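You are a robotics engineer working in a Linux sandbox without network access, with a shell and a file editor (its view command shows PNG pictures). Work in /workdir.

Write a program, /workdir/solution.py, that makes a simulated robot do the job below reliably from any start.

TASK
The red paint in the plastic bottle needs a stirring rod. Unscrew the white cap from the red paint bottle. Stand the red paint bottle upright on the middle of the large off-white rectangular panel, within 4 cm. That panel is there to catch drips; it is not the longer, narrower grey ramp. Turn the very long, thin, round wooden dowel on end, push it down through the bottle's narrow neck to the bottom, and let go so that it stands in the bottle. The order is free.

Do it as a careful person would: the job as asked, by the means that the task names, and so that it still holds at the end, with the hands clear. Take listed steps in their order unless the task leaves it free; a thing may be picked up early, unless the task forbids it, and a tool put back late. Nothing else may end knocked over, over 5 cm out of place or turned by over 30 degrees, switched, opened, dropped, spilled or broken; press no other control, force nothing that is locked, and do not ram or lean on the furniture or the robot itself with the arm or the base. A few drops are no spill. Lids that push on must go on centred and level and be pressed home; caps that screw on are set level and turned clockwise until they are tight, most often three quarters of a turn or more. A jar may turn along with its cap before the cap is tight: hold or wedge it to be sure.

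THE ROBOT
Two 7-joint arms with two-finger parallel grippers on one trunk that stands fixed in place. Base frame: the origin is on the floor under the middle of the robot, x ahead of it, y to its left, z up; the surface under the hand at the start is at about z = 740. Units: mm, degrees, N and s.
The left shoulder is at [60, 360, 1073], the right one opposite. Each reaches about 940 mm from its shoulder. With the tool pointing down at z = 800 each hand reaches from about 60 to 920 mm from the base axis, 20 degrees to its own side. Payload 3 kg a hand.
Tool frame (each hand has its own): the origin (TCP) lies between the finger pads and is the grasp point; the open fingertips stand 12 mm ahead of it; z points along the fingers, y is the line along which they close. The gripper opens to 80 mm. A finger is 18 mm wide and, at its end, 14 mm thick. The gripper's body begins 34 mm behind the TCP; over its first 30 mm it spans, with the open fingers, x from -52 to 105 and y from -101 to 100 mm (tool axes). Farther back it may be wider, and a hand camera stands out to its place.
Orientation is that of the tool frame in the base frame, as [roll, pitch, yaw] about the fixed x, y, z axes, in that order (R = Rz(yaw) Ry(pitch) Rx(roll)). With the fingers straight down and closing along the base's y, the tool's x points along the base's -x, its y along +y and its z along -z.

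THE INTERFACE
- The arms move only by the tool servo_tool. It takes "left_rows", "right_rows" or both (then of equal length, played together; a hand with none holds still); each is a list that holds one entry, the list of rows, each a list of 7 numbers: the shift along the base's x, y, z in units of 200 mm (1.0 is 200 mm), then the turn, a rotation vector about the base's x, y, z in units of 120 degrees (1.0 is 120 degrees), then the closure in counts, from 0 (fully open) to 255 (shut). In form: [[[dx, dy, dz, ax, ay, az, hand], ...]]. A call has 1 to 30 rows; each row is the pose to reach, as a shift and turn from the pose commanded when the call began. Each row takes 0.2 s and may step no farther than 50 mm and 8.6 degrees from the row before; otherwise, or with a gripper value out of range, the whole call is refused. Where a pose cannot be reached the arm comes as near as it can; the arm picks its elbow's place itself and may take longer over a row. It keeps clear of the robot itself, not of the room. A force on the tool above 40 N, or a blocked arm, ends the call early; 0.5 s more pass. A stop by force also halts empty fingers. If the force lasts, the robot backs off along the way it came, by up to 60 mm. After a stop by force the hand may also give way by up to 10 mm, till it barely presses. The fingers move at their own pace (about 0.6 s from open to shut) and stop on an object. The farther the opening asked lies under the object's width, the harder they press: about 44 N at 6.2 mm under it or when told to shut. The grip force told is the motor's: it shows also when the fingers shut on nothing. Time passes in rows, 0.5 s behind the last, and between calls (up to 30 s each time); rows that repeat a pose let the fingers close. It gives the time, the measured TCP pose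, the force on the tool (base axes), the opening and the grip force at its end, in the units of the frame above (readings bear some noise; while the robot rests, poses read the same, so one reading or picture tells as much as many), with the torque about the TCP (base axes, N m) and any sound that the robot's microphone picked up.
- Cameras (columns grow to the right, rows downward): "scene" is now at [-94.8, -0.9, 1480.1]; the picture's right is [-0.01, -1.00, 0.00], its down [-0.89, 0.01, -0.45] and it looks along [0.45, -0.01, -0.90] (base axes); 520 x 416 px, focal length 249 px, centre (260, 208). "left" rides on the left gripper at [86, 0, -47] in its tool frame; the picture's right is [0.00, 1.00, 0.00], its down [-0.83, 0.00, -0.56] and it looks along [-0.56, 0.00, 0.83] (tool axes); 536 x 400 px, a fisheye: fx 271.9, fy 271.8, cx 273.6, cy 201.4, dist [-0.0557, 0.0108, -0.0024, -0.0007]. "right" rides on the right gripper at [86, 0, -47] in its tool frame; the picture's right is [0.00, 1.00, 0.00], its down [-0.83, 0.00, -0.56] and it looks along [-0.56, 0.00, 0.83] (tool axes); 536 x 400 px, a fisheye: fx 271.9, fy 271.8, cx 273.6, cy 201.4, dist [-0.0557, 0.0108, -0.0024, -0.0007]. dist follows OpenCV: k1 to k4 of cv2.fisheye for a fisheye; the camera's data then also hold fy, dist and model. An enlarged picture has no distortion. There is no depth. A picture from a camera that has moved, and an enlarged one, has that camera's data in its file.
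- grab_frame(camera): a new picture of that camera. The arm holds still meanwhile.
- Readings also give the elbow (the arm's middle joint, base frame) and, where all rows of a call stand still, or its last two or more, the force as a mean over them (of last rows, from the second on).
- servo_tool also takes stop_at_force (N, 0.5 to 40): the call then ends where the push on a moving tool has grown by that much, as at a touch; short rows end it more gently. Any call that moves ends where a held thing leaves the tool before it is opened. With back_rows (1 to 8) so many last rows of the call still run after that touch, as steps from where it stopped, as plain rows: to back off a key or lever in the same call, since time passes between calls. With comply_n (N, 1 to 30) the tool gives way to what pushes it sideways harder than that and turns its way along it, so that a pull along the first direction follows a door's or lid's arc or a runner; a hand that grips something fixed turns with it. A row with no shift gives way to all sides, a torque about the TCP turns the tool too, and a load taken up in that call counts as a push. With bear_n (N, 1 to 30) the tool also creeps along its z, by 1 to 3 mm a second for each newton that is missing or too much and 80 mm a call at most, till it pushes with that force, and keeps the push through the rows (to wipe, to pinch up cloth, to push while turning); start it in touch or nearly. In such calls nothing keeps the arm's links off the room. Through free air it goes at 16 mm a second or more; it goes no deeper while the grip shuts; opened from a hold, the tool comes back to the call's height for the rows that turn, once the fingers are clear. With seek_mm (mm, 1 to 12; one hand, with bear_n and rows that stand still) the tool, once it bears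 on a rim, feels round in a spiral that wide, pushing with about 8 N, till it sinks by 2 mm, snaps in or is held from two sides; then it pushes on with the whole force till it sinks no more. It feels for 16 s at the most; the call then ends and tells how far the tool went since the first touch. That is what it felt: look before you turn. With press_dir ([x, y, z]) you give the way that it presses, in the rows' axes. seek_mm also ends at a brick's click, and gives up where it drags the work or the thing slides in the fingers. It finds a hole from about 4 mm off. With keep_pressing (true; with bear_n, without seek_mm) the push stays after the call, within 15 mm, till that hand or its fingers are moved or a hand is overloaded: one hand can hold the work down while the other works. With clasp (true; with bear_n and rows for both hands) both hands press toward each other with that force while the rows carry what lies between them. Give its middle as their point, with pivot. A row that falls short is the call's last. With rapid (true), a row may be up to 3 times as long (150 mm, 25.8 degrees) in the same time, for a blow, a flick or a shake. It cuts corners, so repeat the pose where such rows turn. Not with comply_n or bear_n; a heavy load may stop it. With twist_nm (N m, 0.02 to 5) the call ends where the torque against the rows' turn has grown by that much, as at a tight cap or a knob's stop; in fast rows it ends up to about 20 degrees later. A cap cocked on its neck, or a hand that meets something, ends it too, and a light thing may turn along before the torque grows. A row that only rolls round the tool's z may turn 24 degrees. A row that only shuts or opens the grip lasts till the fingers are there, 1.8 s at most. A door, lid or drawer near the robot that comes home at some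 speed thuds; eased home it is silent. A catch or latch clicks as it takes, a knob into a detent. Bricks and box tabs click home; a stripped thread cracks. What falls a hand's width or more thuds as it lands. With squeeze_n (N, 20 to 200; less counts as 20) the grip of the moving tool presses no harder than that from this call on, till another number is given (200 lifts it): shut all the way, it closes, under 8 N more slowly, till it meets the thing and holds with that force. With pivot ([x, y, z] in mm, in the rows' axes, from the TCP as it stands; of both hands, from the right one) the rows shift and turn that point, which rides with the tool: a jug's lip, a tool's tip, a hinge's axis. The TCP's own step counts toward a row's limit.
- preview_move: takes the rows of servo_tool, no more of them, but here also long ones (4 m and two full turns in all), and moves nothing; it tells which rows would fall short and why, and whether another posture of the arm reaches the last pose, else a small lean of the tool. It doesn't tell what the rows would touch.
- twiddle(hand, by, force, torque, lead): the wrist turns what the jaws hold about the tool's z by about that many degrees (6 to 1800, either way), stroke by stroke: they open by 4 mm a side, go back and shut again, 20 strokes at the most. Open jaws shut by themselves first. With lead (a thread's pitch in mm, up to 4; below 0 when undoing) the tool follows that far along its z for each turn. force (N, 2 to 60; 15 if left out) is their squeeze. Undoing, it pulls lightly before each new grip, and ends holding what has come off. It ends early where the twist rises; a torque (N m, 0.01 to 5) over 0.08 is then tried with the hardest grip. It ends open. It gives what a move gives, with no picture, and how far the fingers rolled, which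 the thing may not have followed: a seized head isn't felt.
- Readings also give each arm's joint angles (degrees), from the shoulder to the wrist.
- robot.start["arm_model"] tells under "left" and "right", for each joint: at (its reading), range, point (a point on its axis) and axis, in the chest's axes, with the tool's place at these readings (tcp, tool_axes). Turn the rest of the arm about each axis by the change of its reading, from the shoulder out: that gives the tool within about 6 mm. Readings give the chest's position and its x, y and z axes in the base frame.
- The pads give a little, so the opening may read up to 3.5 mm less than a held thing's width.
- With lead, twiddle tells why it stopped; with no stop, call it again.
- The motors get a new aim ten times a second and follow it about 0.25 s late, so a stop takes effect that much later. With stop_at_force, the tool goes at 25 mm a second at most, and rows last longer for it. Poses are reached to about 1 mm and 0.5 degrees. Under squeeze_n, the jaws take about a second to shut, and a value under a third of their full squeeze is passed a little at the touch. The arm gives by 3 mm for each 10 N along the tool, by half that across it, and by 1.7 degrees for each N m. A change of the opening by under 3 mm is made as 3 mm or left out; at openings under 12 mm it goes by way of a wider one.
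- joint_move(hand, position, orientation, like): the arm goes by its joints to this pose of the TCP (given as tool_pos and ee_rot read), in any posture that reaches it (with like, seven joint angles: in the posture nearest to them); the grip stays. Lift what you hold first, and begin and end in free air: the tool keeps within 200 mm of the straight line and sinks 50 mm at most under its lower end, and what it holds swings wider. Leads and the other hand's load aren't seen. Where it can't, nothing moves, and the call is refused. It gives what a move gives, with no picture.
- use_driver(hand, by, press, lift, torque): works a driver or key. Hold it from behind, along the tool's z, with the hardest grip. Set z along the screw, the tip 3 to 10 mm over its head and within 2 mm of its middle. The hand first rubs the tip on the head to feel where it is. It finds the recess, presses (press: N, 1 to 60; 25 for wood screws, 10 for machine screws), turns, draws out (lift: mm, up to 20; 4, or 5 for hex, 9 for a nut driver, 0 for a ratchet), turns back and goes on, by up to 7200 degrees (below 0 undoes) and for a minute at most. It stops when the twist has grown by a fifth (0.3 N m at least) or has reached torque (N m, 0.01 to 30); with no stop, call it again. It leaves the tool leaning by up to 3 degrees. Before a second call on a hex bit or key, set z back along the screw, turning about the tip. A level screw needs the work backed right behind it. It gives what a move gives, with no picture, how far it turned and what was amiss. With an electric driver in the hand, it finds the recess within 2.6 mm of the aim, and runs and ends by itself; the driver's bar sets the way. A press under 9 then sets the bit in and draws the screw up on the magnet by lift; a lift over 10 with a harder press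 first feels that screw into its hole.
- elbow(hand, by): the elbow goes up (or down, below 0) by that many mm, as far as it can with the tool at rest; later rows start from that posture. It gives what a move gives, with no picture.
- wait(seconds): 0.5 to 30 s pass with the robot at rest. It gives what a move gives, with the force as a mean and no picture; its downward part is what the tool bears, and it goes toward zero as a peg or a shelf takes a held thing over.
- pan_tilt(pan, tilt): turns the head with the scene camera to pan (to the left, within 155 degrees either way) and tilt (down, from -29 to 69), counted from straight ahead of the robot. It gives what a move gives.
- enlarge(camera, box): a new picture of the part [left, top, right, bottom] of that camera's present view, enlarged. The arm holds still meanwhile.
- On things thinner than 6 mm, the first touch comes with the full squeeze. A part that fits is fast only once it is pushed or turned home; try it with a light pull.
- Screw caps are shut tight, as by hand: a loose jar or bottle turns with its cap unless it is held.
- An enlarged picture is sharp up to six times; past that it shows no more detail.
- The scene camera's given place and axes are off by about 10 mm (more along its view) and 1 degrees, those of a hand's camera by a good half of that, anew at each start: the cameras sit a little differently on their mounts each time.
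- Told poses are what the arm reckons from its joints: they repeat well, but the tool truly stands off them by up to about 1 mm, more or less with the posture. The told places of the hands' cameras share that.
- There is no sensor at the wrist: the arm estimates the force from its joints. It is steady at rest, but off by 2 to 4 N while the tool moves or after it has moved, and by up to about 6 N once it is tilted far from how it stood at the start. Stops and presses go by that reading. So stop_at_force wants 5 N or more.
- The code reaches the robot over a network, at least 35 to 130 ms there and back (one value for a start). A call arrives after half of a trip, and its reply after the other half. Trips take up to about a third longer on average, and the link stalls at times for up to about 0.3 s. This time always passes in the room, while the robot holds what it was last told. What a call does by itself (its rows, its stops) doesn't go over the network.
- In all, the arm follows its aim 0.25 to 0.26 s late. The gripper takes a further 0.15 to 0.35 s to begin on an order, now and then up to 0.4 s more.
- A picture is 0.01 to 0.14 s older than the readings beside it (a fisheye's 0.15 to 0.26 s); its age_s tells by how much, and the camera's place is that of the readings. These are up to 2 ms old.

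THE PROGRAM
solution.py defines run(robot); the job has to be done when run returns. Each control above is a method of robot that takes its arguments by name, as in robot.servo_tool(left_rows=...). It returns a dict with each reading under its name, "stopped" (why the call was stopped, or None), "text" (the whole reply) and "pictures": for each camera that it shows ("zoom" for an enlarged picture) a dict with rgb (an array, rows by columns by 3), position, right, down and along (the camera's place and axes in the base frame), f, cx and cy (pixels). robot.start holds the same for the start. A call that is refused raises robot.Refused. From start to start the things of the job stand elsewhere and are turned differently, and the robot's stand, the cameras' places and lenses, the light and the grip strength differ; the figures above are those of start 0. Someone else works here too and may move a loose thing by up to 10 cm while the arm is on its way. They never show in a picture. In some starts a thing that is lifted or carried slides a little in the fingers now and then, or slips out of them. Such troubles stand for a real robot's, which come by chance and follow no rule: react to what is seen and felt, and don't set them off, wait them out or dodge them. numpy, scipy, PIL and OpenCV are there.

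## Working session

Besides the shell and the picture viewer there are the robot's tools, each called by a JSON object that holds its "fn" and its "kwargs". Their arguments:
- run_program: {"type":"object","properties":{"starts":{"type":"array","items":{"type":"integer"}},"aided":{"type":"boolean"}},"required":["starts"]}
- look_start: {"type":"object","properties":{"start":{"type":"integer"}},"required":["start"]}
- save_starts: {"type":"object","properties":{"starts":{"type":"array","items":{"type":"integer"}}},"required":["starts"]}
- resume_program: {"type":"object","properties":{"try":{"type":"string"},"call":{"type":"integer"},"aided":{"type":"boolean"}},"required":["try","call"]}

Start 0 reads:
t: 0.0
left_tool_pos: [549.1, 382.6, 1165.1]
left_ee_rot: [-180.0, 0.0, 180.0]
left_ft_force: [0.0, 0.0, 0.0]
left_wrist_torque: [0.0, 0.0, 0.0]
left_finger_gap: 80.1
left_grasp_force: 0.1
left_joint angles: [-1.5, -12.9, -1.1, 119.1, -0.2, 73.9, -2.5]
left_elbow: [70.0, 362.0, 1399.0]
right_tool_pos: [586.2, -138.1, 1162.8]
right_ee_rot: [-180.0, 0.0, -180.0]
right_ft_force: [0.0, 0.0, 0.0]
right_wrist_torque: [0.0, 0.0, 0.0]
right_finger_gap: 80.1
right_grasp_force: 0.0
right_joint angles: [18.6, 1.5, 4.4, 103.1, -0.1, 75.4, 23.0]
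right_elbow: [144.1, -325.1, 1387.1]
chest position: [0.1, 0.1, 1073.0]
chest axes: [[1.0, -0.0002, 0.0], [0.0002, 1.0, 0.0], [0.0, 0.0, 1.0]]
head pan, tilt: [-0.8, 63.5]
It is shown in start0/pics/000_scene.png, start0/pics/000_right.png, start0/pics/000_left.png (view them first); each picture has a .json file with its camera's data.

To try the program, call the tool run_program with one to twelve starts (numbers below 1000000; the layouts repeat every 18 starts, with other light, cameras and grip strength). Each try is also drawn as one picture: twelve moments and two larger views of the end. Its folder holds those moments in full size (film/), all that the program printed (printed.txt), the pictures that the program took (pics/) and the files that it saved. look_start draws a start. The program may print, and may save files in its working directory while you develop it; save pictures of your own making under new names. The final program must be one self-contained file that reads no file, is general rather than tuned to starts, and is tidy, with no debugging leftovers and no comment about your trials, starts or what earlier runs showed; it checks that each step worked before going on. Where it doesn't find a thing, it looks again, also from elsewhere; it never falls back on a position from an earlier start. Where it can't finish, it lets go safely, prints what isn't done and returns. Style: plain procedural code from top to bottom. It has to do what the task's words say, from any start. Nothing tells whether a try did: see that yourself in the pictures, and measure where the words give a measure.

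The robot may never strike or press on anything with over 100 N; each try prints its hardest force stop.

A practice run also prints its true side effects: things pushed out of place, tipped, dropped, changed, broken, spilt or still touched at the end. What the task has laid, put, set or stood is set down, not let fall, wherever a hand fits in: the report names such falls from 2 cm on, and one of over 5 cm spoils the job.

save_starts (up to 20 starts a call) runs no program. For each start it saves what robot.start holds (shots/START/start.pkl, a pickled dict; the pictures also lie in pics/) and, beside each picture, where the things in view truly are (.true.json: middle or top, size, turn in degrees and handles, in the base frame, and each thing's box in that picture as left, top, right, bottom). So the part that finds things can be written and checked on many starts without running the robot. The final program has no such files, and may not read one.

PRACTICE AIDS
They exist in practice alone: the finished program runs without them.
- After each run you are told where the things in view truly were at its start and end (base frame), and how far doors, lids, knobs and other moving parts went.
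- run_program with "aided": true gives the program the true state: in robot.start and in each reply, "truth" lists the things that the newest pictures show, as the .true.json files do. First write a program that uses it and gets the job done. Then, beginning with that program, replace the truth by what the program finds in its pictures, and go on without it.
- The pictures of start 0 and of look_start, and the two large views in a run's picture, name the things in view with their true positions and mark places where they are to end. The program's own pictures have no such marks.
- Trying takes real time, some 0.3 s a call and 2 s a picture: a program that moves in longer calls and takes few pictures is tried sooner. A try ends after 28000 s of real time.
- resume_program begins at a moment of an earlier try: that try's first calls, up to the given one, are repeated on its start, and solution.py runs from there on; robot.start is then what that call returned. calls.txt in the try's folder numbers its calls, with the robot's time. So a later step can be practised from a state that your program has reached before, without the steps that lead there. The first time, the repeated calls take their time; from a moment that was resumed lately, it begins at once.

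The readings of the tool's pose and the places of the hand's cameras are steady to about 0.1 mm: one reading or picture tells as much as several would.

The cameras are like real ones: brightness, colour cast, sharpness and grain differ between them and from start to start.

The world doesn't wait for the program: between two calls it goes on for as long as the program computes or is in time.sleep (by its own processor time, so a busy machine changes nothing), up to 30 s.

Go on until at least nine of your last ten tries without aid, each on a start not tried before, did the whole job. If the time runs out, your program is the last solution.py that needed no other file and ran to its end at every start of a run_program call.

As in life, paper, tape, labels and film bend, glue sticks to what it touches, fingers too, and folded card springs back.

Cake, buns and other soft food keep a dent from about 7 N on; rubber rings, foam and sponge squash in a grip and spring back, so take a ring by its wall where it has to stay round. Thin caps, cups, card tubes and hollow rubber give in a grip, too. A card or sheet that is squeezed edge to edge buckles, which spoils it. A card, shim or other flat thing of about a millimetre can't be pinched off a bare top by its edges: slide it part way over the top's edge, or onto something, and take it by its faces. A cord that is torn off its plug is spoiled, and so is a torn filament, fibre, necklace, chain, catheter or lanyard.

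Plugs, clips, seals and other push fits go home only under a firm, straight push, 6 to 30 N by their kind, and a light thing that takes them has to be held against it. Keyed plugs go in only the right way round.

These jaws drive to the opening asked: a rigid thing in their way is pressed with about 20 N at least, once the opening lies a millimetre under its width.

```bash
cd /workdir; ls -laR . | head -50; cat start0/pics/*.json; nproc; python3 -V; pip list 2>/dev/null
```

```text
.:
total 16
drwxr-xr-x  4 agent agent 4096 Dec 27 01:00 .
drwxr-xr-x 22 root  root  4096 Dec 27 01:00 ..
drwxr-xr-x  2 agent agent 4096 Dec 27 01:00 pics
drwxr-xr-x  3 agent agent 4096 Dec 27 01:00 start0

./pics:
total 8
drwxr-xr-x 2 agent agent 4096 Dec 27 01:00 .
drwxr-xr-x 4 agent agent 4096 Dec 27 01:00 ..

./start0:
total 12
drwxr-xr-x 3 agent agent 4096 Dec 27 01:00 .
drwxr-xr-x 4 agent agent 4096 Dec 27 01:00 ..
drwxr-xr-x 2 agent agent 4096 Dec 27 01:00 pics

./start0/pics:
total 1032
drwxr-xr-x 2 agent agent   4096 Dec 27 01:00 .
drwxr-xr-x 3 agent agent   4096 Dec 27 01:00 ..
-rw-r--r-- 1 agent agent    271 Jan  1  1970 000_left.json
-rw-r--r-- 1 agent agent 343479 Jan  1  1970 000_left.png
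-rw-r--r-- 1 agent agent    274 Jan  1  1970 000_right.json
-rw-r--r-- 1 agent agent 337129 Jan  1  1970 000_right.png
-rw-r--r-- 1 agent agent    193 Jan  1  1970 000_scene.json
-rw-r--r-- 1 agent agent 352179 Jan  1  1970 000_scene.png
{"position": [463.9, 382.3, 1211.6], "right": [-0.0001, 1.0, -0.001], "down": [0.8264, 0.0006, 0.5631], "along": [0.5631, -0.0008, -0.8264], "f": 271.9, "cx": 273.6, "cy": 201.4, "fy": 271.8, "dist": [-0.0557, 0.0108, -0.0024, -0.0007], "model": "fisheye", "age_s": 0.18}{"position": [501.0, -138.4, 1210.4], "right": [-0.0003, 1.0, -0.0003], "down": [0.8263, 0.0004, 0.5633], "along": [0.5633, -0.0001, -0.8263], "f": 271.9, "cx": 273.6, "cy": 201.4, "fy": 271.8, "dist": [-0.0557, 0.0108, -0.0024, -0.0007], "model": "fisheye", "age_s": 0.208}{"position": [-94.8, -0.9, 1480.1], "right": [-0.0147, -0.9999, 0.0], "down": [-0.8949, 0.0131, -0.446], "along": [0.446, -0.0065, -0.895], "f": 249.4, "cx": 260.0, "cy": 208.0, "age_s": 0.035}2
Python 3.13.15
```

View /workdir/start0/pics/000_scene.png

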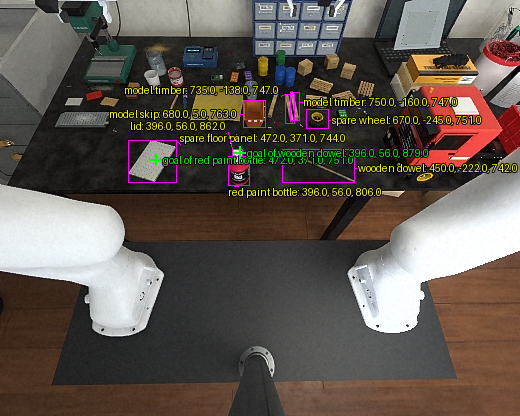

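View /workdir/start0/pics/000_right.png

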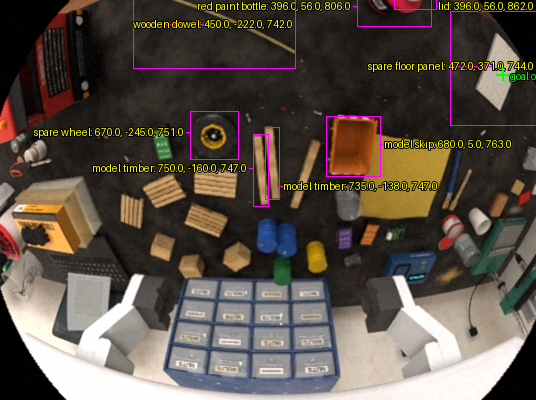

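View /workdir/start0/pics/000_left.png

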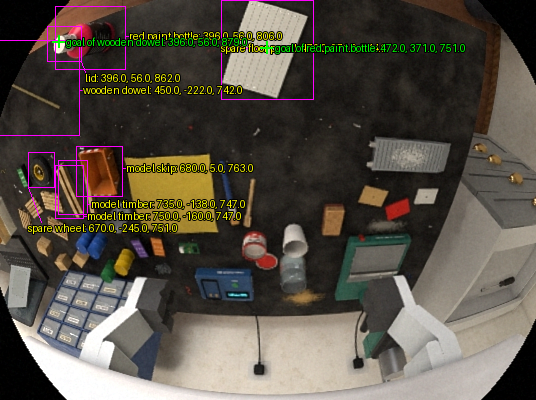

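{"fn": "save_starts", "kwargs": {"starts": [0,1,2,3,4,5,6,7,8,9,10,11,12,13,14,15,16,17]}}

```text
shots/0: start.pkl, pics/000_scene.true.json, pics/000_right.true.json, pics/000_left.true.json
shots/1: start.pkl, pics/000_scene.true.json, pics/000_right.true.json, pics/000_left.true.json
shots/2: start.pkl, pics/000_scene.true.json, pics/000_right.true.json, pics/000_left.true.json
shots/3: start.pkl, pics/000_scene.true.json, pics/000_right.true.json, pics/000_left.true.json
shots/4: start.pkl, pics/000_scene.true.json, pics/000_right.true.json, pics/000_left.true.json
shots/5: start.pkl, pics/000_scene.true.json, pics/000_right.true.json, pics/000_left.true.json
shots/6: start.pkl, pics/000_scene.true.json, pics/000_right.true.json, pics/000_left.true.json
shots/7: start.pkl, pics/000_scene.true.json, pics/000_right.true.json, pics/000_left.true.json
shots/8: start.pkl, pics/000_scene.true.json, pics/000_right.true.json, pics/000_left.true.json
shots/9: start.pkl, pics/000_scene.true.json, pics/000_right.true.json, pics/000_left.true.json
shots/10: start.pkl, pics/000_scene.true.json, pics/000_right.true.json, pics/000_left.true.json
shots/11: start.pkl, pics/000_scene.true.json, pics/000_right.true.json, pics/000_left.true.json
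shots/12: start.pkl, pics/000_scene.true.json, pics/000_right.true.json, pics/000_left.true.json
shots/13: start.pkl, pics/000_scene.true.json, pics/000_right.true.json, pics/000_left.true.json
shots/14: start.pkl, pics/000_scene.true.json, pics/000_right.true.json, pics/000_left.true.json
shots/15: start.pkl, pics/000_scene.true.json, pics/000_right.true.json, pics/000_left.true.json
shots/16: start.pkl, pics/000_scene.true.json, pics/000_right.true.json, pics/000_left.true.json
shots/17: start.pkl, pics/000_scene.true.json, pics/000_right.true.json, pics/000_left.true.json
```

```bash
cd /workdir; ls -R shots/0; cat shots/0/pics/000_scene.true.json; echo; python3 -c "
import pickle
d=pickle.load(open('shots/0/start.pkl','rb'))
for k,v in d.items():
    if k=='pictures':
        for c,p in v.items(): print(c,{a:(b.shape if a=='rgb' else b) for a,b in p.items()})
    else: print(k,repr(v))
"
```

```text
shots/0:
pics
start.pkl

shots/0/pics:
000_left.json
000_left.png
000_left.true.json
000_right.json
000_right.png
000_right.true.json
000_scene.json
000_scene.png
000_scene.true.json
{"time_s": 0.0, "things": [{"name": "red paint bottle", "centre": [396.0, 56.0, 806.0], "size": [64.0, 64.0, 133.0], "yaw": -92.0, "tilt": 0, "foot_top_z": [740.0, 873.0], "box": [228, 156, 249, 185]}, {"name": "spare floor panel", "centre": [472.0, 371.0, 744.0], "size": [160.0, 100.0, 8.0], "yaw": -19.0, "tilt": 0, "foot_top_z": [740.0, 748.0], "box": [128, 140, 176, 182]}, {"name": "wooden dowel", "centre": [450.0, -222.0, 742.0], "size": [5.0, 5.0, 281.0], "yaw": -30.0, "tilt": 90, "foot_top_z": [740.0, 745.0], "box": [282, 149, 354, 182]}, {"name": "lid", "centre": [396.0, 56.0, 862.0], "size": [30.0, 30.0, 28.0], "yaw": -92.0, "tilt": 0, "foot_top_z": [848.0, 876.0], "box": [232, 149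, 242, 162]}, {"name": "spare wheel", "centre": [670.0, -245.0, 751.0], "size": [86.0, 86.0, 22.0], "yaw": -90.0, "tilt": 0, "foot_top_z": [740.0, 762.0], "box": [306, 109, 328, 128]}, {"name": "model skip", "centre": [680.0, 5.0, 763.0], "size": [108.0, 86.0, 46.0], "yaw": 0.0, "tilt": 0, "foot_top_z": [740.0, 786.0], "box": [243, 100, 265, 127]}, {"name": "model timber", "centre": [735.0, -138.0, 747.0], "size": [14.0, 150.0, 14.0], "yaw": -85.0, "tilt": 0, "foot_top_z": [740.0, 754.0], "box": [285, 94, 294, 123]}, {"name": "model timber", "centre": [750.0, -160.0, 747.0], "size": [14.0, 150.0, 14.0], "yaw": -86.0, "tilt": 0, "foot_top_z": [740.0, 754.0], "box": [290, 92, 299, 120]}]}
stopped None
text 't: 0.0\nleft_tool_pos: [549.1, 382.6, 1165.1]\nleft_ee_rot: [-180.0, 0.0, 180.0]\nleft_ft_force: [0.0, 0.0, 0.0]\nleft_wrist_torque: [0.0, 0.0, 0.0]\nleft_finger_gap: 80.1\nleft_grasp_force: 0.1\nleft_joint angles: [-1.5, -12.9, -1.1, 119.1, -0.2, 73.9, -2.5]\nleft_elbow: [70.0, 362.0, 1399.0]\nright_tool_pos: [586.2, -138.1, 1162.8]\nright_ee_rot: [-180.0, 0.0, -180.0]\nright_ft_force: [0.0, 0.0, 0.0]\nright_wrist_torque: [0.0, 0.0, 0.0]\nright_finger_gap: 80.1\nright_grasp_force: 0.0\nright_joint angles: [18.6, 1.5, 4.4, 103.1, -0.1, 75.4, 23.0]\nright_elbow: [144.1, -325.1, 1387.1]\nchest position: [0.1, 0.1, 1073.0]\nchest axes: [[1.0, -0.0002, 0.0], [0.0002, 1.0, 0.0], [0.0, 0.0, 1.0]]\nhead pan, tilt: [-0.8, 63.5]'
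t 0.0
left_tool_pos [549.1, 382.6, 1165.1]
left_ee_rot [-180.0, 0.0, 180.0]
left_ft_force [0.0, 0.0, 0.0]
left_wrist_torque [0.0, 0.0, 0.0]
left_finger_gap 80.1
left_grasp_force 0.1
left_joint angles [-1.5, -12.9, -1.1, 119.1, -0.2, 73.9, -2.5]
left_elbow [70.0, 362.0, 1399.0]
right_tool_pos [586.2, -138.1, 1162.8]
right_ee_rot [-180.0, 0.0, -180.0]
right_ft_force [0.0, 0.0, 0.0]
right_wrist_torque [0.0, 0.0, 0.0]
right_finger_gap 80.1
right_grasp_force 0.0
right_joint angles [18.6, 1.5, 4.4, 103.1, -0.1, 75.4, 23.0]
right_elbow [144.1, -325.1, 1387.1]
chest position [0.1, 0.1, 1073.0]
chest axes [[1.0, -0.0002, 0.0], [0.0002, 1.0, 0.0], [0.0, 0.0, 1.0]]
head pan, tilt [-0.8, 63.5]
scene {'position': array([-9.4800e+01, -9.0000e-01,  1.4801e+03]), 'right': array([-0.0147, -0.9999,  0.    ]), 'down': array([-0.8949,  0.0131, -0.446 ]), 'along': array([ 0.446 , -0.0065, -0.895 ]), 'f': 249.4, 'cx': 260.0, 'cy': 208.0, 'age_s': 0.035, 'rgb': (416, 520, 3)}
right {'position': array([ 501. , -138.4, 1210.4]), 'right': array([-3.e-04,  1.e+00, -3.e-04]), 'down': array([8.263e-01, 4.000e-04, 5.633e-01]), 'along': array([ 5.633e-01, -1.000e-04, -8.263e-01]), 'f': 271.9, 'cx': 273.6, 'cy': 201.4, 'fy': 271.8, 'dist': array([-0.0557,  0.0108, -0.0024, -0.0007]), 'model': 'fisheye', 'age_s': 0.208, 'rgb': (400, 536, 3)}
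left {'position': array([ 463.9,  382.3, 1211.6]), 'right': array([-1.e-04,  1.e+00, -1.e-03]), 'down': array([8.264e-01, 6.000e-04, 5.631e-01]), 'along': array([ 5.631e-01, -8.000e-04, -8.264e-01]), 'f': 271.9, 'cx': 273.6, 'cy': 201.4, 'fy': 271.8, 'dist': array([-0.0557,  0.0108, -0.0024, -0.0007]), 'model': 'fisheye', 'age_s': 0.18, 'rgb': (400, 536, 3)}
arm_model {'left': {'at': [-1.49, -12.94, -1.06, 119.08, -0.24, 73.86, -2.47], 'range': [[-164.0, 164.0], [-99.0, 99.0], [-164.0, 164.0], [6.0, 174.0], [-164.0, 164.0], [-33.0, 179.0], [-209.0, 119.0]], 'point': [[60.0, 360.0, 0.0], [60.0, 360.0, 0.0], [-10.7, 358.2, 308.0], [69.6, 361.8, 326.4], [461.0, 378.9, 298.9], [461.0, 378.9, 298.9], [548.9, 382.6, 191.9]], 'axis': [[0.0, 0.0, -1.0], [-0.0259, 0.9997, 0.0], [0.2239, 0.0058, -0.9746], [-0.0439, 0.999, -0.0041], [-0.9597, -0.041, 0.2781], [-0.0427, 0.9991, -0.0001], [0.0001, 0.0001, 1.0]], 'slides': [False, False, False, False, False, False, False], 'tcp': [548.9, 382.6, 91.9], 'tool_axes': [[-1.0, 0.0003, 0.0002], [0.0003, 1.0, -0.0001], [-0.0001, -0.0001, -1.0]]}, 'right': {'at': [18.58, 1.5, 4.35, 103.11, -0.11, 75.36, 22.95], 'range': [[-164.0, 164.0], [-99.0, 99.0], [-164.0, 164.0], [6.0, 174.0], [-164.0, 164.0], [-33.0, 179.0], [-209.0, 119.0]], 'point': [[60.0, -360.0, 0.0], [60.0, -360.0, 0.0], [67.8, -357.4, 315.9], [143.8, -325.2, 313.7], [505.1, -172.3, 296.8], [505.1, -172.3, 296.8], [586.2, -137.9, 189.8]], 'axis': [[0.0, 0.0, 1.0], [-0.3186, 0.9479, 0.0], [0.0247, 0.0083, 0.9997], [-0.3896, 0.921, 0.002], [0.891, 0.3775, -0.2521], [-0.3901, 0.9208, 0.0001], [0.0006, 0.0004, -1.0]], 'slides': [False, False, False, False, False, False, False], 'tcp': [586.3, -137.9, 89.8], 'tool_axes': [[-1.0, -0.0001, -0.0006], [-0.0001, 1.0, 0.0004], [0.0006, 0.0004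, -1.0]]}}
```

```bash
cd /workdir; python3 -c "
import json,pickle
for s in range(18):
    T={}
    for c in ('scene','left','right'):
        for t in json.load(open(f'shots/{s}/pics/000_{c}.true.json'))['things']:
            T[t['name']+str(t['centre'])]=t
    d=pickle.load(open(f'shots/{s}/start.pkl','rb'))
    print(s,d['left_tool_pos'],d['right_tool_pos'],d['left_ee_rot'],d['right_ee_rot'],d['chest position'],d['head pan, tilt'],d['pictures']['scene']['f'],d['pictures']['scene']['position'])
    for t in T.values():
        print('    ',t['name'],t['centre'],t['size'],t['yaw'],t['tilt'],t['foot_top_z'])
"
python3 -c "
from PIL import Image
for k in range(2):
  W=Image.new('RGB',(520*3,416*3))
  for i in range(9):
    W.paste(Image.open(f'/workdir/shots/{k*9+i}/pics/000_scene.png'),(i%3*520,i//3*416))
  W.save(f'/tmp/m{k}.png')
"
```

```text
0 [549.1, 382.6, 1165.1] [586.2, -138.1, 1162.8] [-180.0, 0.0, 180.0] [-180.0, 0.0, -180.0] [0.1, 0.1, 1073.0] [-0.8, 63.5] 249.4 [-9.4800e+01 -9.0000e-01  1.4801e+03]
     red paint bottle [396.0, 56.0, 806.0] [64.0, 64.0, 133.0] -92.0 0 [740.0, 873.0]
     spare floor panel [472.0, 371.0, 744.0] [160.0, 100.0, 8.0] -19.0 0 [740.0, 748.0]
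     wooden dowel [450.0, -222.0, 742.0] [5.0, 5.0, 281.0] -30.0 90 [740.0, 745.0]
     lid [396.0, 56.0, 862.0] [30.0, 30.0, 28.0] -92.0 0 [848.0, 876.0]
     spare wheel [670.0, -245.0, 751.0] [86.0, 86.0, 22.0] -90.0 0 [740.0, 762.0]
     model skip [680.0, 5.0, 763.0] [108.0, 86.0, 46.0] 0.0 0 [740.0, 786.0]
     model timber [735.0, -138.0, 747.0] [14.0, 150.0, 14.0] -85.0 0 [740.0, 754.0]
     model timber [750.0, -160.0, 747.0] [14.0, 150.0, 14.0] -86.0 0 [740.0, 754.0]
1 [574.9, 325.6, 1143.8] [534.6, -170.2, 1162.9] [-180.0, 0.1, -179.9] [180.0, 0.0, 180.0] [-0.1, -0.0, 1073.2] [2.0, 63.9] 220.0 [ -95.4    2.4 1479.6]
     red paint bottle [334.0, -14.0, 806.0] [64.0, 64.0, 133.0] 152.0 0 [740.0, 873.0]
     spare floor panel [465.0, 433.0, 744.0] [160.0, 100.0, 8.0] -65.0 0 [740.0, 748.0]
     wooden dowel [400.0, -222.0, 742.0] [5.0, 5.0, 281.0] -30.0 90 [740.0, 745.0]
     lid [334.0, -14.0, 862.0] [30.0, 30.0, 28.0] 152.0 0 [848.0, 876.0]
     paint brush [714.0, 291.0, 745.0] [158.0, 18.0, 12.0] 5.0 14 [736.0, 754.0]
     spare wheel [620.0, -245.0, 751.0] [86.0, 86.0, 22.0] -90.0 0 [740.0, 762.0]
     paint stirrer [741.0, 334.0, 744.0] [122.0, 14.0, 8.0] -10.0 15 [738.0, 750.0]
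     model timber [685.0, -138.0, 747.0] [14.0, 150.0, 14.0] -85.0 0 [740.0, 754.0]
     model timber [700.0, -160.0, 747.0] [14.0, 150.0, 14.0] -86.0 0 [740.0, 754.0]
     model skip [630.0, 5.0, 763.0] [108.0, 86.0, 46.0] 0.0 0 [740.0, 786.0]
2 [596.9, 341.8, 1112.1] [633.1, -208.4, 1188.2] [180.0, 0.0, -179.9] [-180.0, -0.1, 180.0] [0.1, 0.0, 1072.8] [13.0, 61.2] 238.6 [ -93.3   16.3 1482.9]
     red paint bottle [481.0, 37.0, 806.0] [64.0, 64.0, 133.0] -3.0 0 [740.0, 873.0]
     spare floor panel [492.0, 364.0, 744.0] [160.0, 100.0, 8.0] -66.0 0 [740.0, 748.0]
     wooden dowel [450.0, -222.0, 742.0] [5.0, 5.0, 281.0] -30.0 90 [740.0, 745.0]
     lid [481.0, 37.0, 862.0] [30.0, 30.0, 28.0] -3.0 0 [848.0, 876.0]
     paint brush [764.0, 291.0, 745.0] [158.0, 18.0, 12.0] 5.0 14 [736.0, 754.0]
     paint stirrer [791.0, 334.0, 744.0] [122.0, 14.0, 8.0] -10.0 15 [738.0, 750.0]
     spare wheel [670.0, -245.0, 751.0] [86.0, 86.0, 22.0] -90.0 0 [740.0, 762.0]
     mixing cup [870.0, 430.0, 770.0] [54.0, 53.0, 60.0] -90.0 0 [740.0, 800.0]
3 [463.3, 489.7, 1144.0] [545.3, 7.5, 1100.9] [-179.9, 0.0, -179.9] [180.0, 0.0, -180.0] [-0.0, 0.1, 1073.1] [13.9, 52.8] 252.7 [ -83.    20.  1494.4]
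     red paint bottle [401.0, 151.0, 806.0] [64.0, 64.0, 133.0] 122.0 0 [740.0, 873.0]
     spare floor panel [465.0, 431.0, 744.0] [160.0, 100.0, 8.0] -24.0 0 [740.0, 748.0]
     wooden dowel [450.0, -172.0, 742.0] [5.0, 5.0, 281.0] -30.0 90 [740.0, 745.0]
     lid [401.0, 151.0, 862.0] [30.0, 30.0, 28.0] 121.0 0 [848.0, 876.0]
     model skip [680.0, 55.0, 763.0] [108.0, 86.0, 46.0] 0.0 0 [740.0, 786.0]
     model timber [735.0, -88.0, 747.0] [14.0, 150.0, 14.0] -85.0 0 [740.0, 754.0]
     model timber [760.0, -25.0, 747.0] [14.0, 150.0, 14.0] -104.0 0 [740.0, 754.0]
     spare wheel [670.0, -195.0, 751.0] [86.0, 86.0, 22.0] -90.0 0 [740.0, 762.0]
     model timber [750.0, -110.0, 747.0] [14.0, 150.0, 14.0] -86.0 0 [740.0, 754.0]
     cup of nuts [805.0, 65.0, 770.0] [54.0, 53.0, 60.0] -90.0 0 [740.0, 800.0]
4 [671.6, 139.3, 1099.5] [445.1, -305.2, 1086.5] [180.0, 0.0, -180.0] [180.0, 0.0, -180.0] [0.0, -0.1, 1073.0] [2.8, 48.0] 195.7 [ -75.2    4.4 1501.6]
     red paint bottle [567.0, -95.0, 806.0] [64.0, 64.0, 133.0] 23.0 0 [740.0, 873.0]
     spare floor panel [435.0, 119.0, 744.0] [160.0, 100.0, 8.0] -74.0 0 [740.0, 748.0]
     wooden dowel [450.0, -272.0, 742.0] [5.0, 5.0, 281.0] -30.0 90 [740.0, 745.0]
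     lid [567.0, -95.0, 862.0] [30.0, 30.0, 28.0] 23.0 0 [848.0, 876.0]Traceback (most recent call last):
  File "<string>", line 11, in <module>
    print('    ',t['name'],t['centre'],t['size'],t['yaw'],t['tilt'],t['foot_top_z'])
                                       ~^^^^^^^^
KeyError: 'size'
```

View /tmp/m0.png

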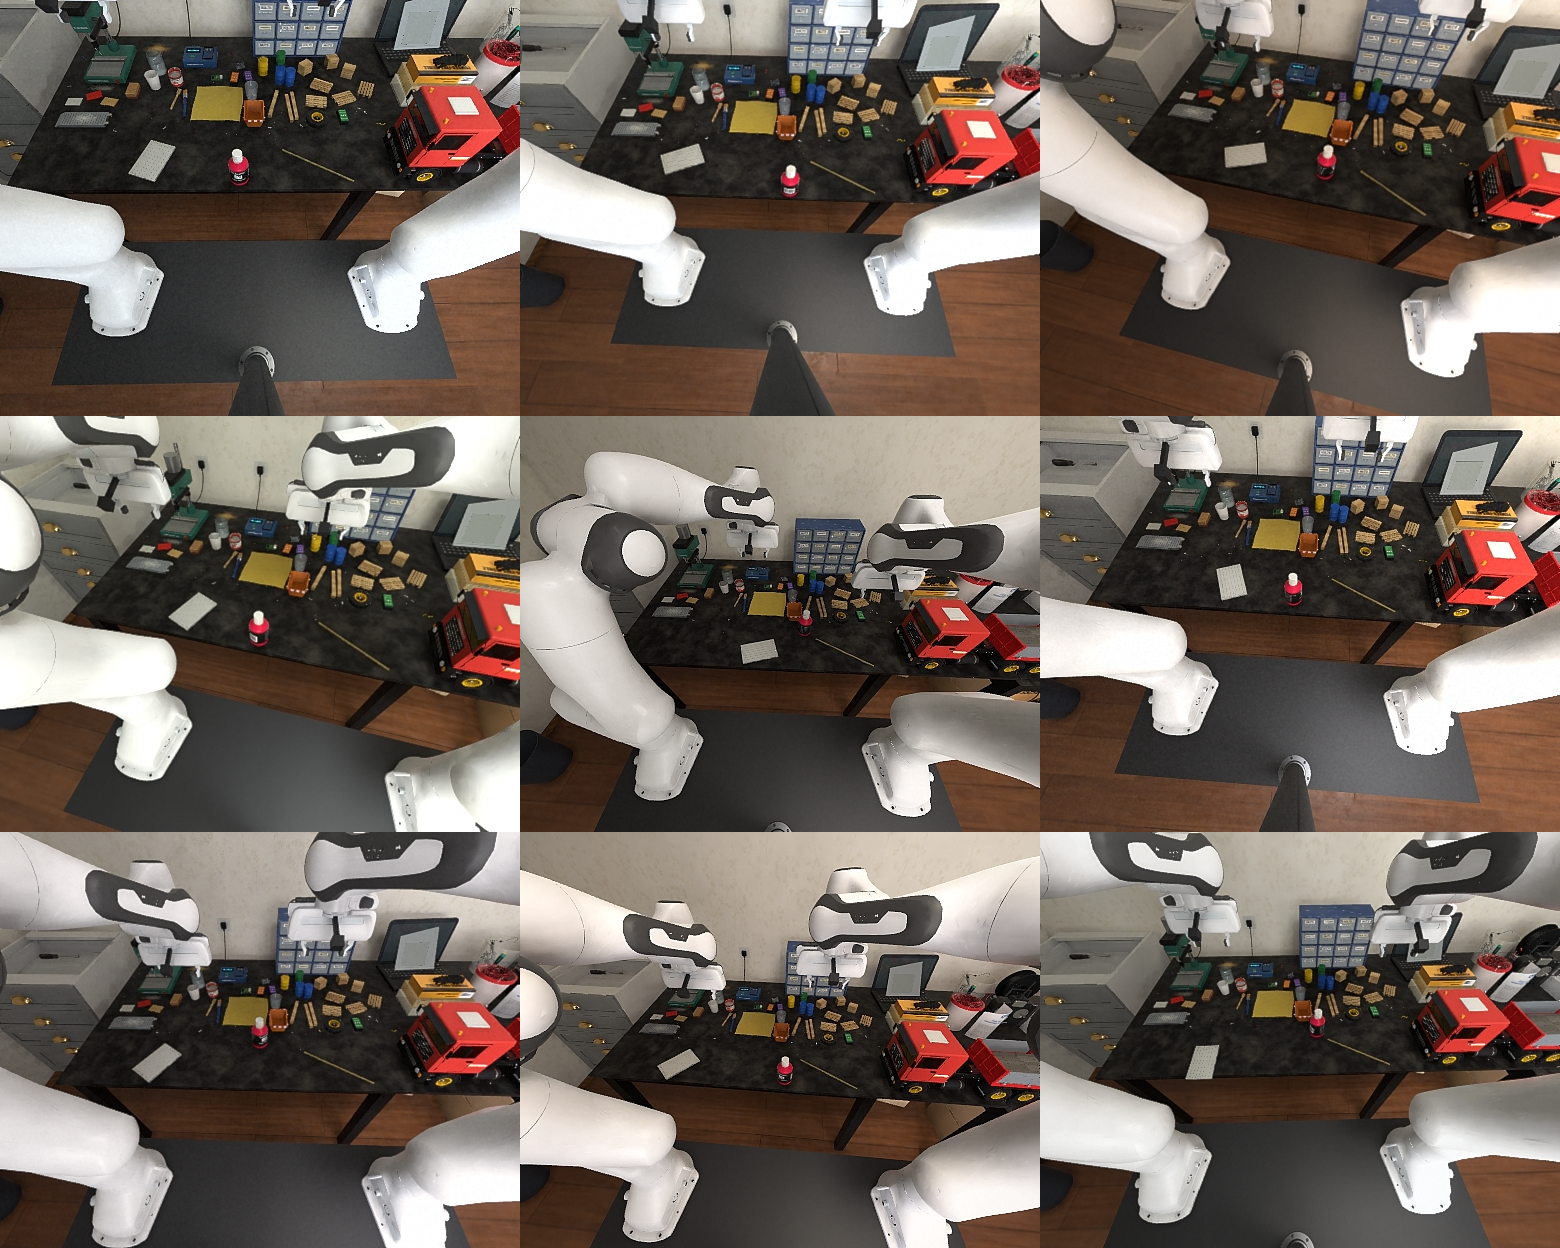

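View /tmp/m1.png

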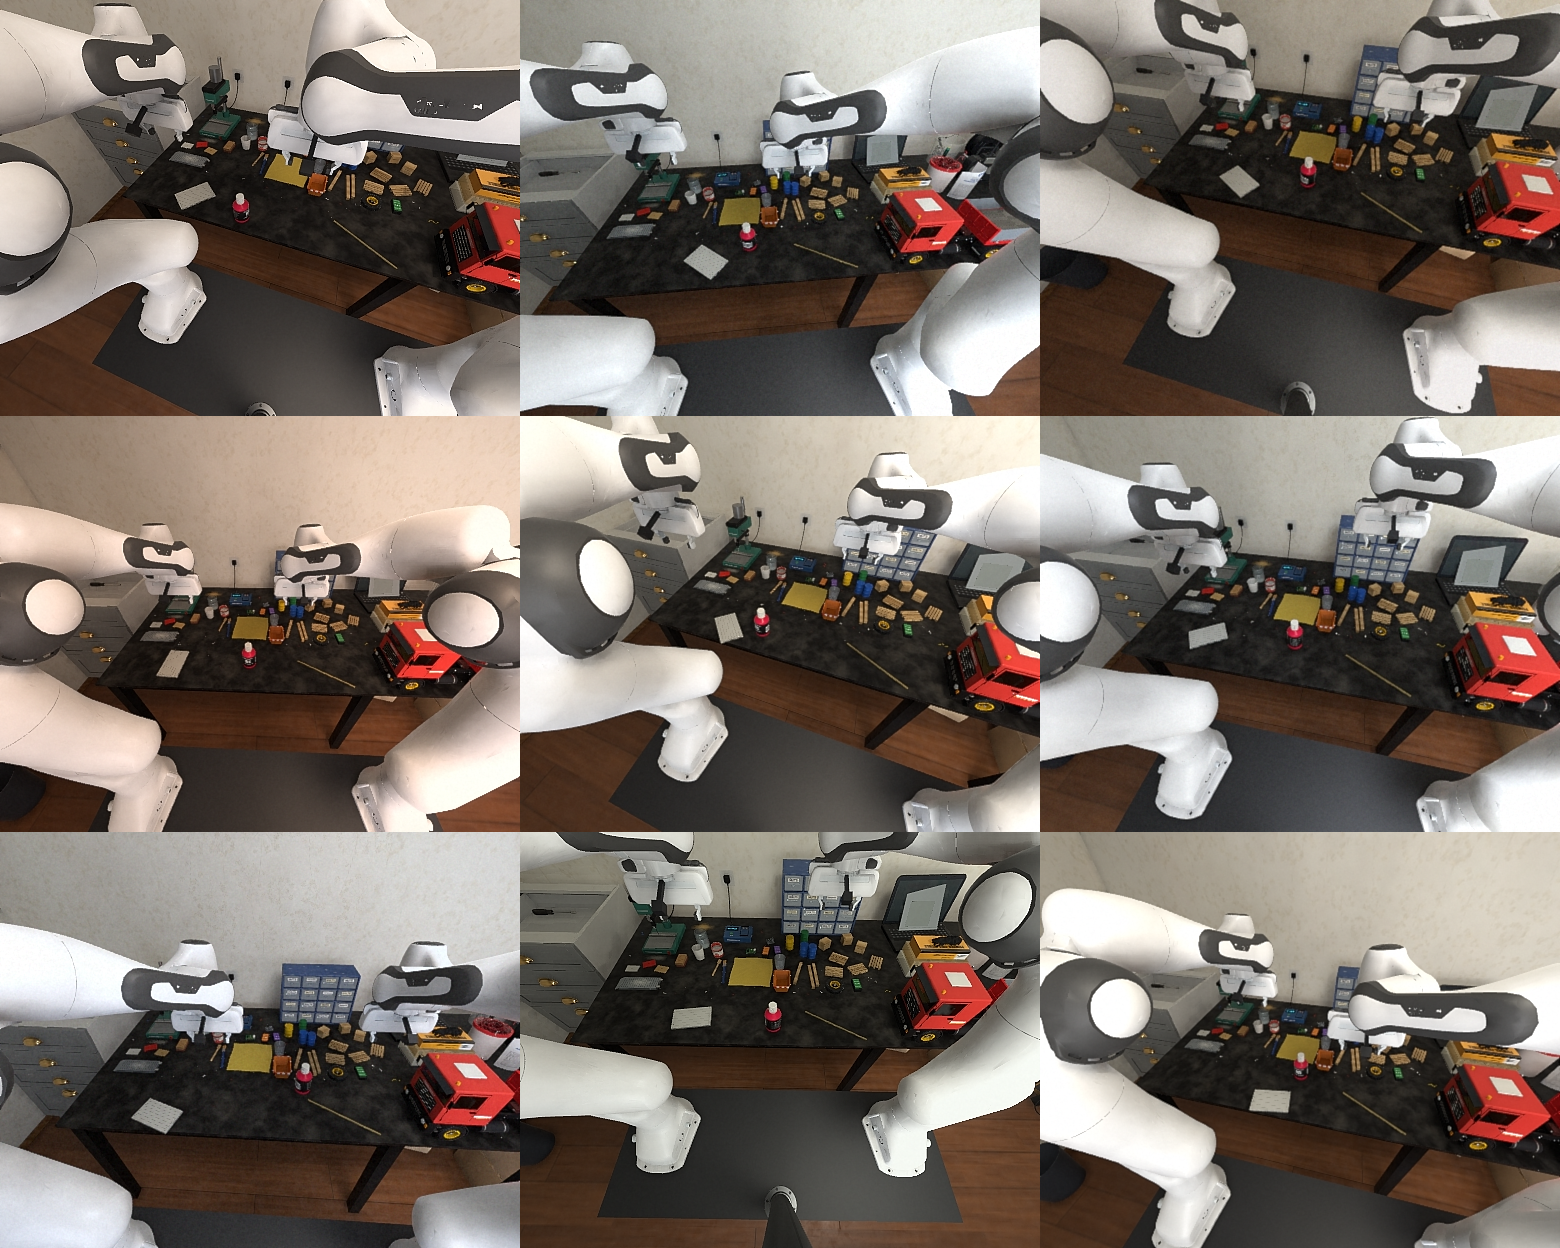

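```bash
cd /workdir; python3 -c "
import json,pickle
names={}
for s in range(18):
    T={}
    for c in ('scene','left','right'):
        for t in json.load(open(f'shots/{s}/pics/000_{c}.true.json'))['things']:
            T[t['name']+str(t.get('centre'))]=t
    d=pickle.load(open(f'shots/{s}/start.pkl','rb'))
    g=lambda n:[t for t in T.values() if t['name']==n][0]
    b,p,w=g('red paint bottle'),g('spare floor panel'),g('wooden dowel')
    print(s,'B',b['centre'],b['size'],'P',p['centre'],p['yaw'],'D',w['centre'],w['yaw'],'L',d['left_tool_pos'],'R',d['right_tool_pos'],d['head pan, tilt'],d['pictures']['scene']['f'],d['pictures']['left']['f'])
    for t in T.values():
        t=dict(t); t.pop('box',0)
        if 'centre' in t: t['centre']=[t['centre'][0]-w['centre'][0]+450,t['centre'][1]-w['centre'][1]-222,t['centre'][2]]
        if t['name'] not in ('red paint bottle','spare floor panel','lid'): names[json.dumps(t)]=1
for n in sorted(names): print(n)
"
```

```text
0 B [396.0, 56.0, 806.0] [64.0, 64.0, 133.0] P [472.0, 371.0, 744.0] -19.0 D [450.0, -222.0, 742.0] -30.0 L [549.1, 382.6, 1165.1] R [586.2, -138.1, 1162.8] [-0.8, 63.5] 249.4 271.9
1 B [334.0, -14.0, 806.0] [64.0, 64.0, 133.0] P [465.0, 433.0, 744.0] -65.0 D [400.0, -222.0, 742.0] -30.0 L [574.9, 325.6, 1143.8] R [534.6, -170.2, 1162.9] [2.0, 63.9] 220.0 271.9
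2 B [481.0, 37.0, 806.0] [64.0, 64.0, 133.0] P [492.0, 364.0, 744.0] -66.0 D [450.0, -222.0, 742.0] -30.0 L [596.9, 341.8, 1112.1] R [633.1, -208.4, 1188.2] [13.0, 61.2] 238.6 271.9
3 B [401.0, 151.0, 806.0] [64.0, 64.0, 133.0] P [465.0, 431.0, 744.0] -24.0 D [450.0, -172.0, 742.0] -30.0 L [463.3, 489.7, 1144.0] R [545.3, 7.5, 1100.9] [13.9, 52.8] 252.7 271.9
4 B [567.0, -95.0, 806.0] [64.0, 64.0, 133.0] P [435.0, 119.0, 744.0] -74.0 D [450.0, -272.0, 742.0] -30.0 L [671.6, 139.3, 1099.5] R [445.1, -305.2, 1086.5] [2.8, 48.0] 195.7 271.9
5 B [412.0, 50.0, 806.0] [64.0, 64.0, 133.0] P [476.0, 311.0, 744.0] 21.0 D [450.0, -222.0, 742.0] -30.0 L [504.8, 329.4, 1130.5] R [543.8, -113.0, 1188.5] [4.5, 61.9] 224.3 271.9
6 B [568.0, 34.0, 806.0] [64.0, 64.0, 133.0] P [455.0, 440.0, 744.0] 146.0 D [450.0, -272.0, 742.0] -30.0 L [560.7, 275.8, 1084.1] R [510.0, -142.6, 1185.4] [1.9, 48.3] 228.1 271.9
7 B [454.0, 20.0, 806.0] [64.0, 64.0, 133.0] P [496.0, 521.0, 744.0] -42.0 D [500.0, -172.0, 742.0] -30.0 L [533.1, 338.5, 1103.0] R [525.0, -99.3, 1176.0] [5.5, 43.5] 206.2 271.9
8 B [564.0, -103.0, 806.0] [64.0, 64.0, 133.0] P [414.0, 382.0, 744.0] -178.0 D [450.0, -272.0, 742.0] -30.0 L [592.2, 250.8, 1157.6] R [519.5, -321.7, 1155.4] [-1.6, 52.6] 206.5 271.9
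9 B [415.0, 277.0, 806.0] [64.0, 64.0, 133.0] P [456.0, 525.0, 744.0] 139.0 D [450.0, -222.0, 742.0] -30.0 L [379.0, 487.2, 1122.1] R [331.9, 49.3, 1164.5] [18.4, 52.2] 215.9 271.9
10 B [534.0, 103.0, 806.0] [64.0, 64.0, 133.0] P [465.0, 285.0, 744.0] -127.0 D [450.0, -222.0, 742.0] -30.0 L [529.3, 331.6, 1188.3] R [517.2, -86.1, 1124.2] [-5.1, 42.7] 210.9 271.9
11 B [578.0, 136.0, 806.0] [64.0, 64.0, 133.0] P [509.0, 434.0, 744.0] 58.0 D [500.0, -222.0, 742.0] -30.0 L [525.8, 405.1, 1097.9] R [539.0, -141.7, 1125.3] [13.5, 55.2] 227.3 271.9
12 B [547.0, 92.0, 806.0] [64.0, 64.0, 133.0] P [531.0, 474.0, 744.0] -3.0 D [500.0, -272.0, 742.0] -30.0 L [574.0, 365.0, 1095.5] R [584.3, -119.5, 1090.6] [3.0, 40.4] 197.2 271.9
13 B [512.0, 330.0, 806.0] [64.0, 64.0, 133.0] P [479.0, 492.0, 744.0] -139.0 D [500.0, -172.0, 742.0] -30.0 L [408.6, 536.3, 1192.3] R [639.2, -2.0, 1114.6] [19.3, 47.4] 216.1 271.9
14 B [540.0, 173.0, 806.0] [64.0, 64.0, 133.0] P [508.0, 571.0, 744.0] 123.0 D [450.0, -172.0, 742.0] -30.0 L [467.7, 462.5, 1121.6] R [613.4, -95.1, 1192.4] [11.7, 46.4] 226.6 271.9
15 B [630.0, -131.0, 806.0] [64.0, 64.0, 133.0] P [464.0, 434.0, 744.0] -109.0 D [500.0, -272.0, 742.0] -30.0 L [503.8, 192.7, 1094.3] R [538.8, -352.7, 1089.2] [2.6, 38.4] 243.7 271.9
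16 B [441.0, 38.0, 806.0] [64.0, 64.0, 133.0] P [475.0, 386.0, 744.0] -82.0 D [450.0, -222.0, 742.0] -30.0 L [517.1, 291.8, 1159.2] R [646.3, -168.4, 1125.1] [1.3, 59.6] 220.6 271.9
17 B [582.0, 156.0, 806.0] [64.0, 64.0, 133.0] P [410.0, 251.0, 744.0] -82.0 D [450.0, -172.0, 742.0] -30.0 L [561.1, 339.7, 1132.6] R [406.1, -59.4, 1113.6] [12.3, 40.4] 211.0 271.9
{"name": "blue model drum", "centre": [895.0, -150.0, 771.0], "size": [42.0, 42.0, 63.0], "yaw": -90.0, "tilt": 0, "foot_top_z": [740.0, 803.0]}
{"name": "blue model drum", "centre": [908.0, -108.0, 771.0], "size": [42.0, 42.0, 63.0], "yaw": -20.0, "tilt": 0, "foot_top_z": [740.0, 803.0]}
{"name": "cup of nuts", "centre": [805.0, 15.0, 770.0], "size": [54.0, 53.0, 60.0], "yaw": -90.0, "tilt": 0, "foot_top_z": [740.0, 800.0]}
{"name": "far cab door", "centre": [549.0, -545.0, 899.0], "handles": [[555.0, -625.0, 900.0]], "moves": "turns", "axis": [0.0, 0.0, 1.0], "pivot": [550.0, -549.0, 840.0], "now": 0.0, "shut_open": [0.0, 80.0]}
{"name": "far cab door", "centre": [549.0, -545.0, 899.0], "handles": [[605.0, -625.0, 900.0]], "moves": "turns", "axis": [0.0, 0.0, 1.0], "pivot": [600.0, -549.0, 840.0], "now": 0.0, "shut_open": [0.0, 80.0]}
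{"name": "green battery", "centre": [680.0, -350.0, 750.0], "size": [35.0, 75.0, 20.0], "yaw": -86.0, "tilt": 0, "foot_top_z": [740.0, 760.0]}
{"name": "mixing cup", "centre": [870.0, 430.0, 770.0], "size": [54.0, 53.0, 60.0], "yaw": -90.0, "tilt": 0, "foot_top_z": [740.0, 800.0]}
{"name": "model pallet", "centre": [775.0, -255.0, 745.0], "size": [86.0, 57.0, 10.0], "yaw": -99.0, "tilt": 0, "foot_top_z": [740.0, 750.0]}
{"name": "model skip", "centre": [680.0, 5.0, 763.0], "size": [108.0, 86.0, 46.0], "yaw": 0.0, "tilt": 0, "foot_top_z": [740.0, 786.0]}
{"name": "model timber", "centre": [735.0, -138.0, 747.0], "size": [14.0, 150.0, 14.0], "yaw": -85.0, "tilt": 0, "foot_top_z": [740.0, 754.0]}
{"name": "model timber", "centre": [750.0, -160.0, 747.0], "size": [14.0, 150.0, 14.0], "yaw": -86.0, "tilt": 0, "foot_top_z": [740.0, 754.0]}
{"name": "model timber", "centre": [760.0, -75.0, 747.0], "size": [14.0, 150.0, 14.0], "yaw": -104.0, "tilt": 0, "foot_top_z": [740.0, 754.0]}
{"name": "model truck", "centre": [462.0, -757.0, 885.0], "size": [579.0, 220.0, 234.0], "yaw": -90.0, "tilt": 0, "foot_top_z": [768.0, 1002.0]}
{"name": "near cab door", "centre": [375.0, -545.0, 899.0], "handles": [[369.0, -625.0, 900.0]], "moves": "turns", "axis": [0.0, 0.0, -1.0], "pivot": [374.0, -549.0, 840.0], "now": 0.0, "shut_open": [0.0, 80.0]}
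{"name": "near cab door", "centre": [375.0, -545.0, 899.0], "handles": [[419.0, -625.0, 900.0]], "moves": "turns", "axis": [0.0, 0.0, -1.0], "pivot": [424.0, -549.0, 840.0], "now": 0.0, "shut_open": [0.0, 80.0]}
{"name": "orange battery", "centre": [910.0, 90.0, 750.0], "size": [35.0, 75.0, 20.0], "yaw": -96.0, "tilt": 0, "foot_top_z": [740.0, 760.0]}
{"name": "paint brush", "centre": [764.0, 291.0, 745.0], "size": [158.0, 18.0, 12.0], "yaw": 5.0, "tilt": 14, "foot_top_z": [736.0, 754.0]}
{"name": "paint stirrer", "centre": [791.0, 334.0, 744.0], "size": [122.0, 14.0, 8.0], "yaw": -10.0, "tilt": 15, "foot_top_z": [738.0, 750.0]}
{"name": "spare wheel", "centre": [670.0, -245.0, 751.0], "size": [86.0, 86.0, 22.0], "yaw": -90.0, "tilt": 0, "foot_top_z": [740.0, 762.0]}
{"name": "truck front wheels", "centre": [462.0, -565.0, 783.0], "moves": "turns", "axis": [-1.0, 0.0, 0.0], "pivot": [462.0, -615.0, 783.0], "now": -0.0, "shut_open": [0.0, 360.0]}
{"name": "truck front wheels", "centre": [462.0, -565.0, 783.0], "moves": "turns", "axis": [-1.0, 0.0, 0.0], "pivot": [512.0, -615.0, 783.0], "now": -0.0, "shut_open": [0.0, 360.0]}
{"name": "wooden dowel", "centre": [450.0, -222.0, 742.0], "size": [5.0, 5.0, 281.0], "yaw": -30.0, "tilt": 90, "foot_top_z": [740.0, 745.0]}
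{"name": "yellow duster", "centre": [773.0, 156.0, 740.0], "corners": [[872.0, 203.0, 741.0], [673.0, 210.0, 741.0], [667.0, 12.0, 741.0], [866.0, 6.0, 742.0]], "top_z": 742.0, "own_corners": [[673.0, 210.0, 741.0], [667.0, 12.0, 741.0], [866.0, 6.0, 742.0], [872.0, 203.0, 741.0]], "lies_open": 1.0}
```

{"fn": "look_start", "kwargs": {"start": 4}}

```text
t: 0.0
left_tool_pos: [671.6, 139.3, 1099.5]
left_ee_rot: [180.0, 0.0, -180.0]
left_ft_force: [0.0, 0.0, 0.0]
left_wrist_torque: [0.0, 0.0, 0.0]
left_finger_gap: 79.9
left_grasp_force: 0.1
left_joint angles: [13.8, 17.2, 7.0, 91.5, -2.2, 71.4, 21.2]
left_elbow: [225.0, 309.0, 1351.2]
right_tool_pos: [445.1, -305.2, 1086.5]
right_ee_rot: [180.0, 0.0, -180.0]
right_ft_force: [0.0, 0.0, 0.0]
right_wrist_torque: [0.0, 0.0, 0.0]
right_finger_gap: 79.9
right_grasp_force: 0.1
right_joint angles: [2.9, -28.9, 4.7, 145.0, 2.5, 63.8, 6.0]
right_elbow: [-21.0, -356.9, 1389.0]
chest position: [0.0, -0.1, 1073.0]
chest axes: [[1.0, -0.0002, 0.0], [0.0002, 1.0, 0.0], [0.0, 0.0, 1.0]]
head pan, tilt: [2.8, 48.0]
pictures: runs/002_start4/pics/000_scene.png, runs/002_start4/pics/000_right.png, runs/002_start4/pics/000_left.png
```

```bash
cd /workdir; python3 -c "
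from PIL import Image
W=Image.new('RGB',(536*3,400*3))
for i,(s,c) in enumerate([(4,'right'),(4,'left'),(15,'right'),(8,'right'),(9,'left'),(9,'right'),(17,'right'),(13,'left'),(6,'right')]):
    W.paste(Image.open(f'/workdir/shots/{s}/pics/000_{c}.png'),(i%3*536,i//3*400))
W.save(f'/tmp/m0.png')
"
```

```text
(no output)
```

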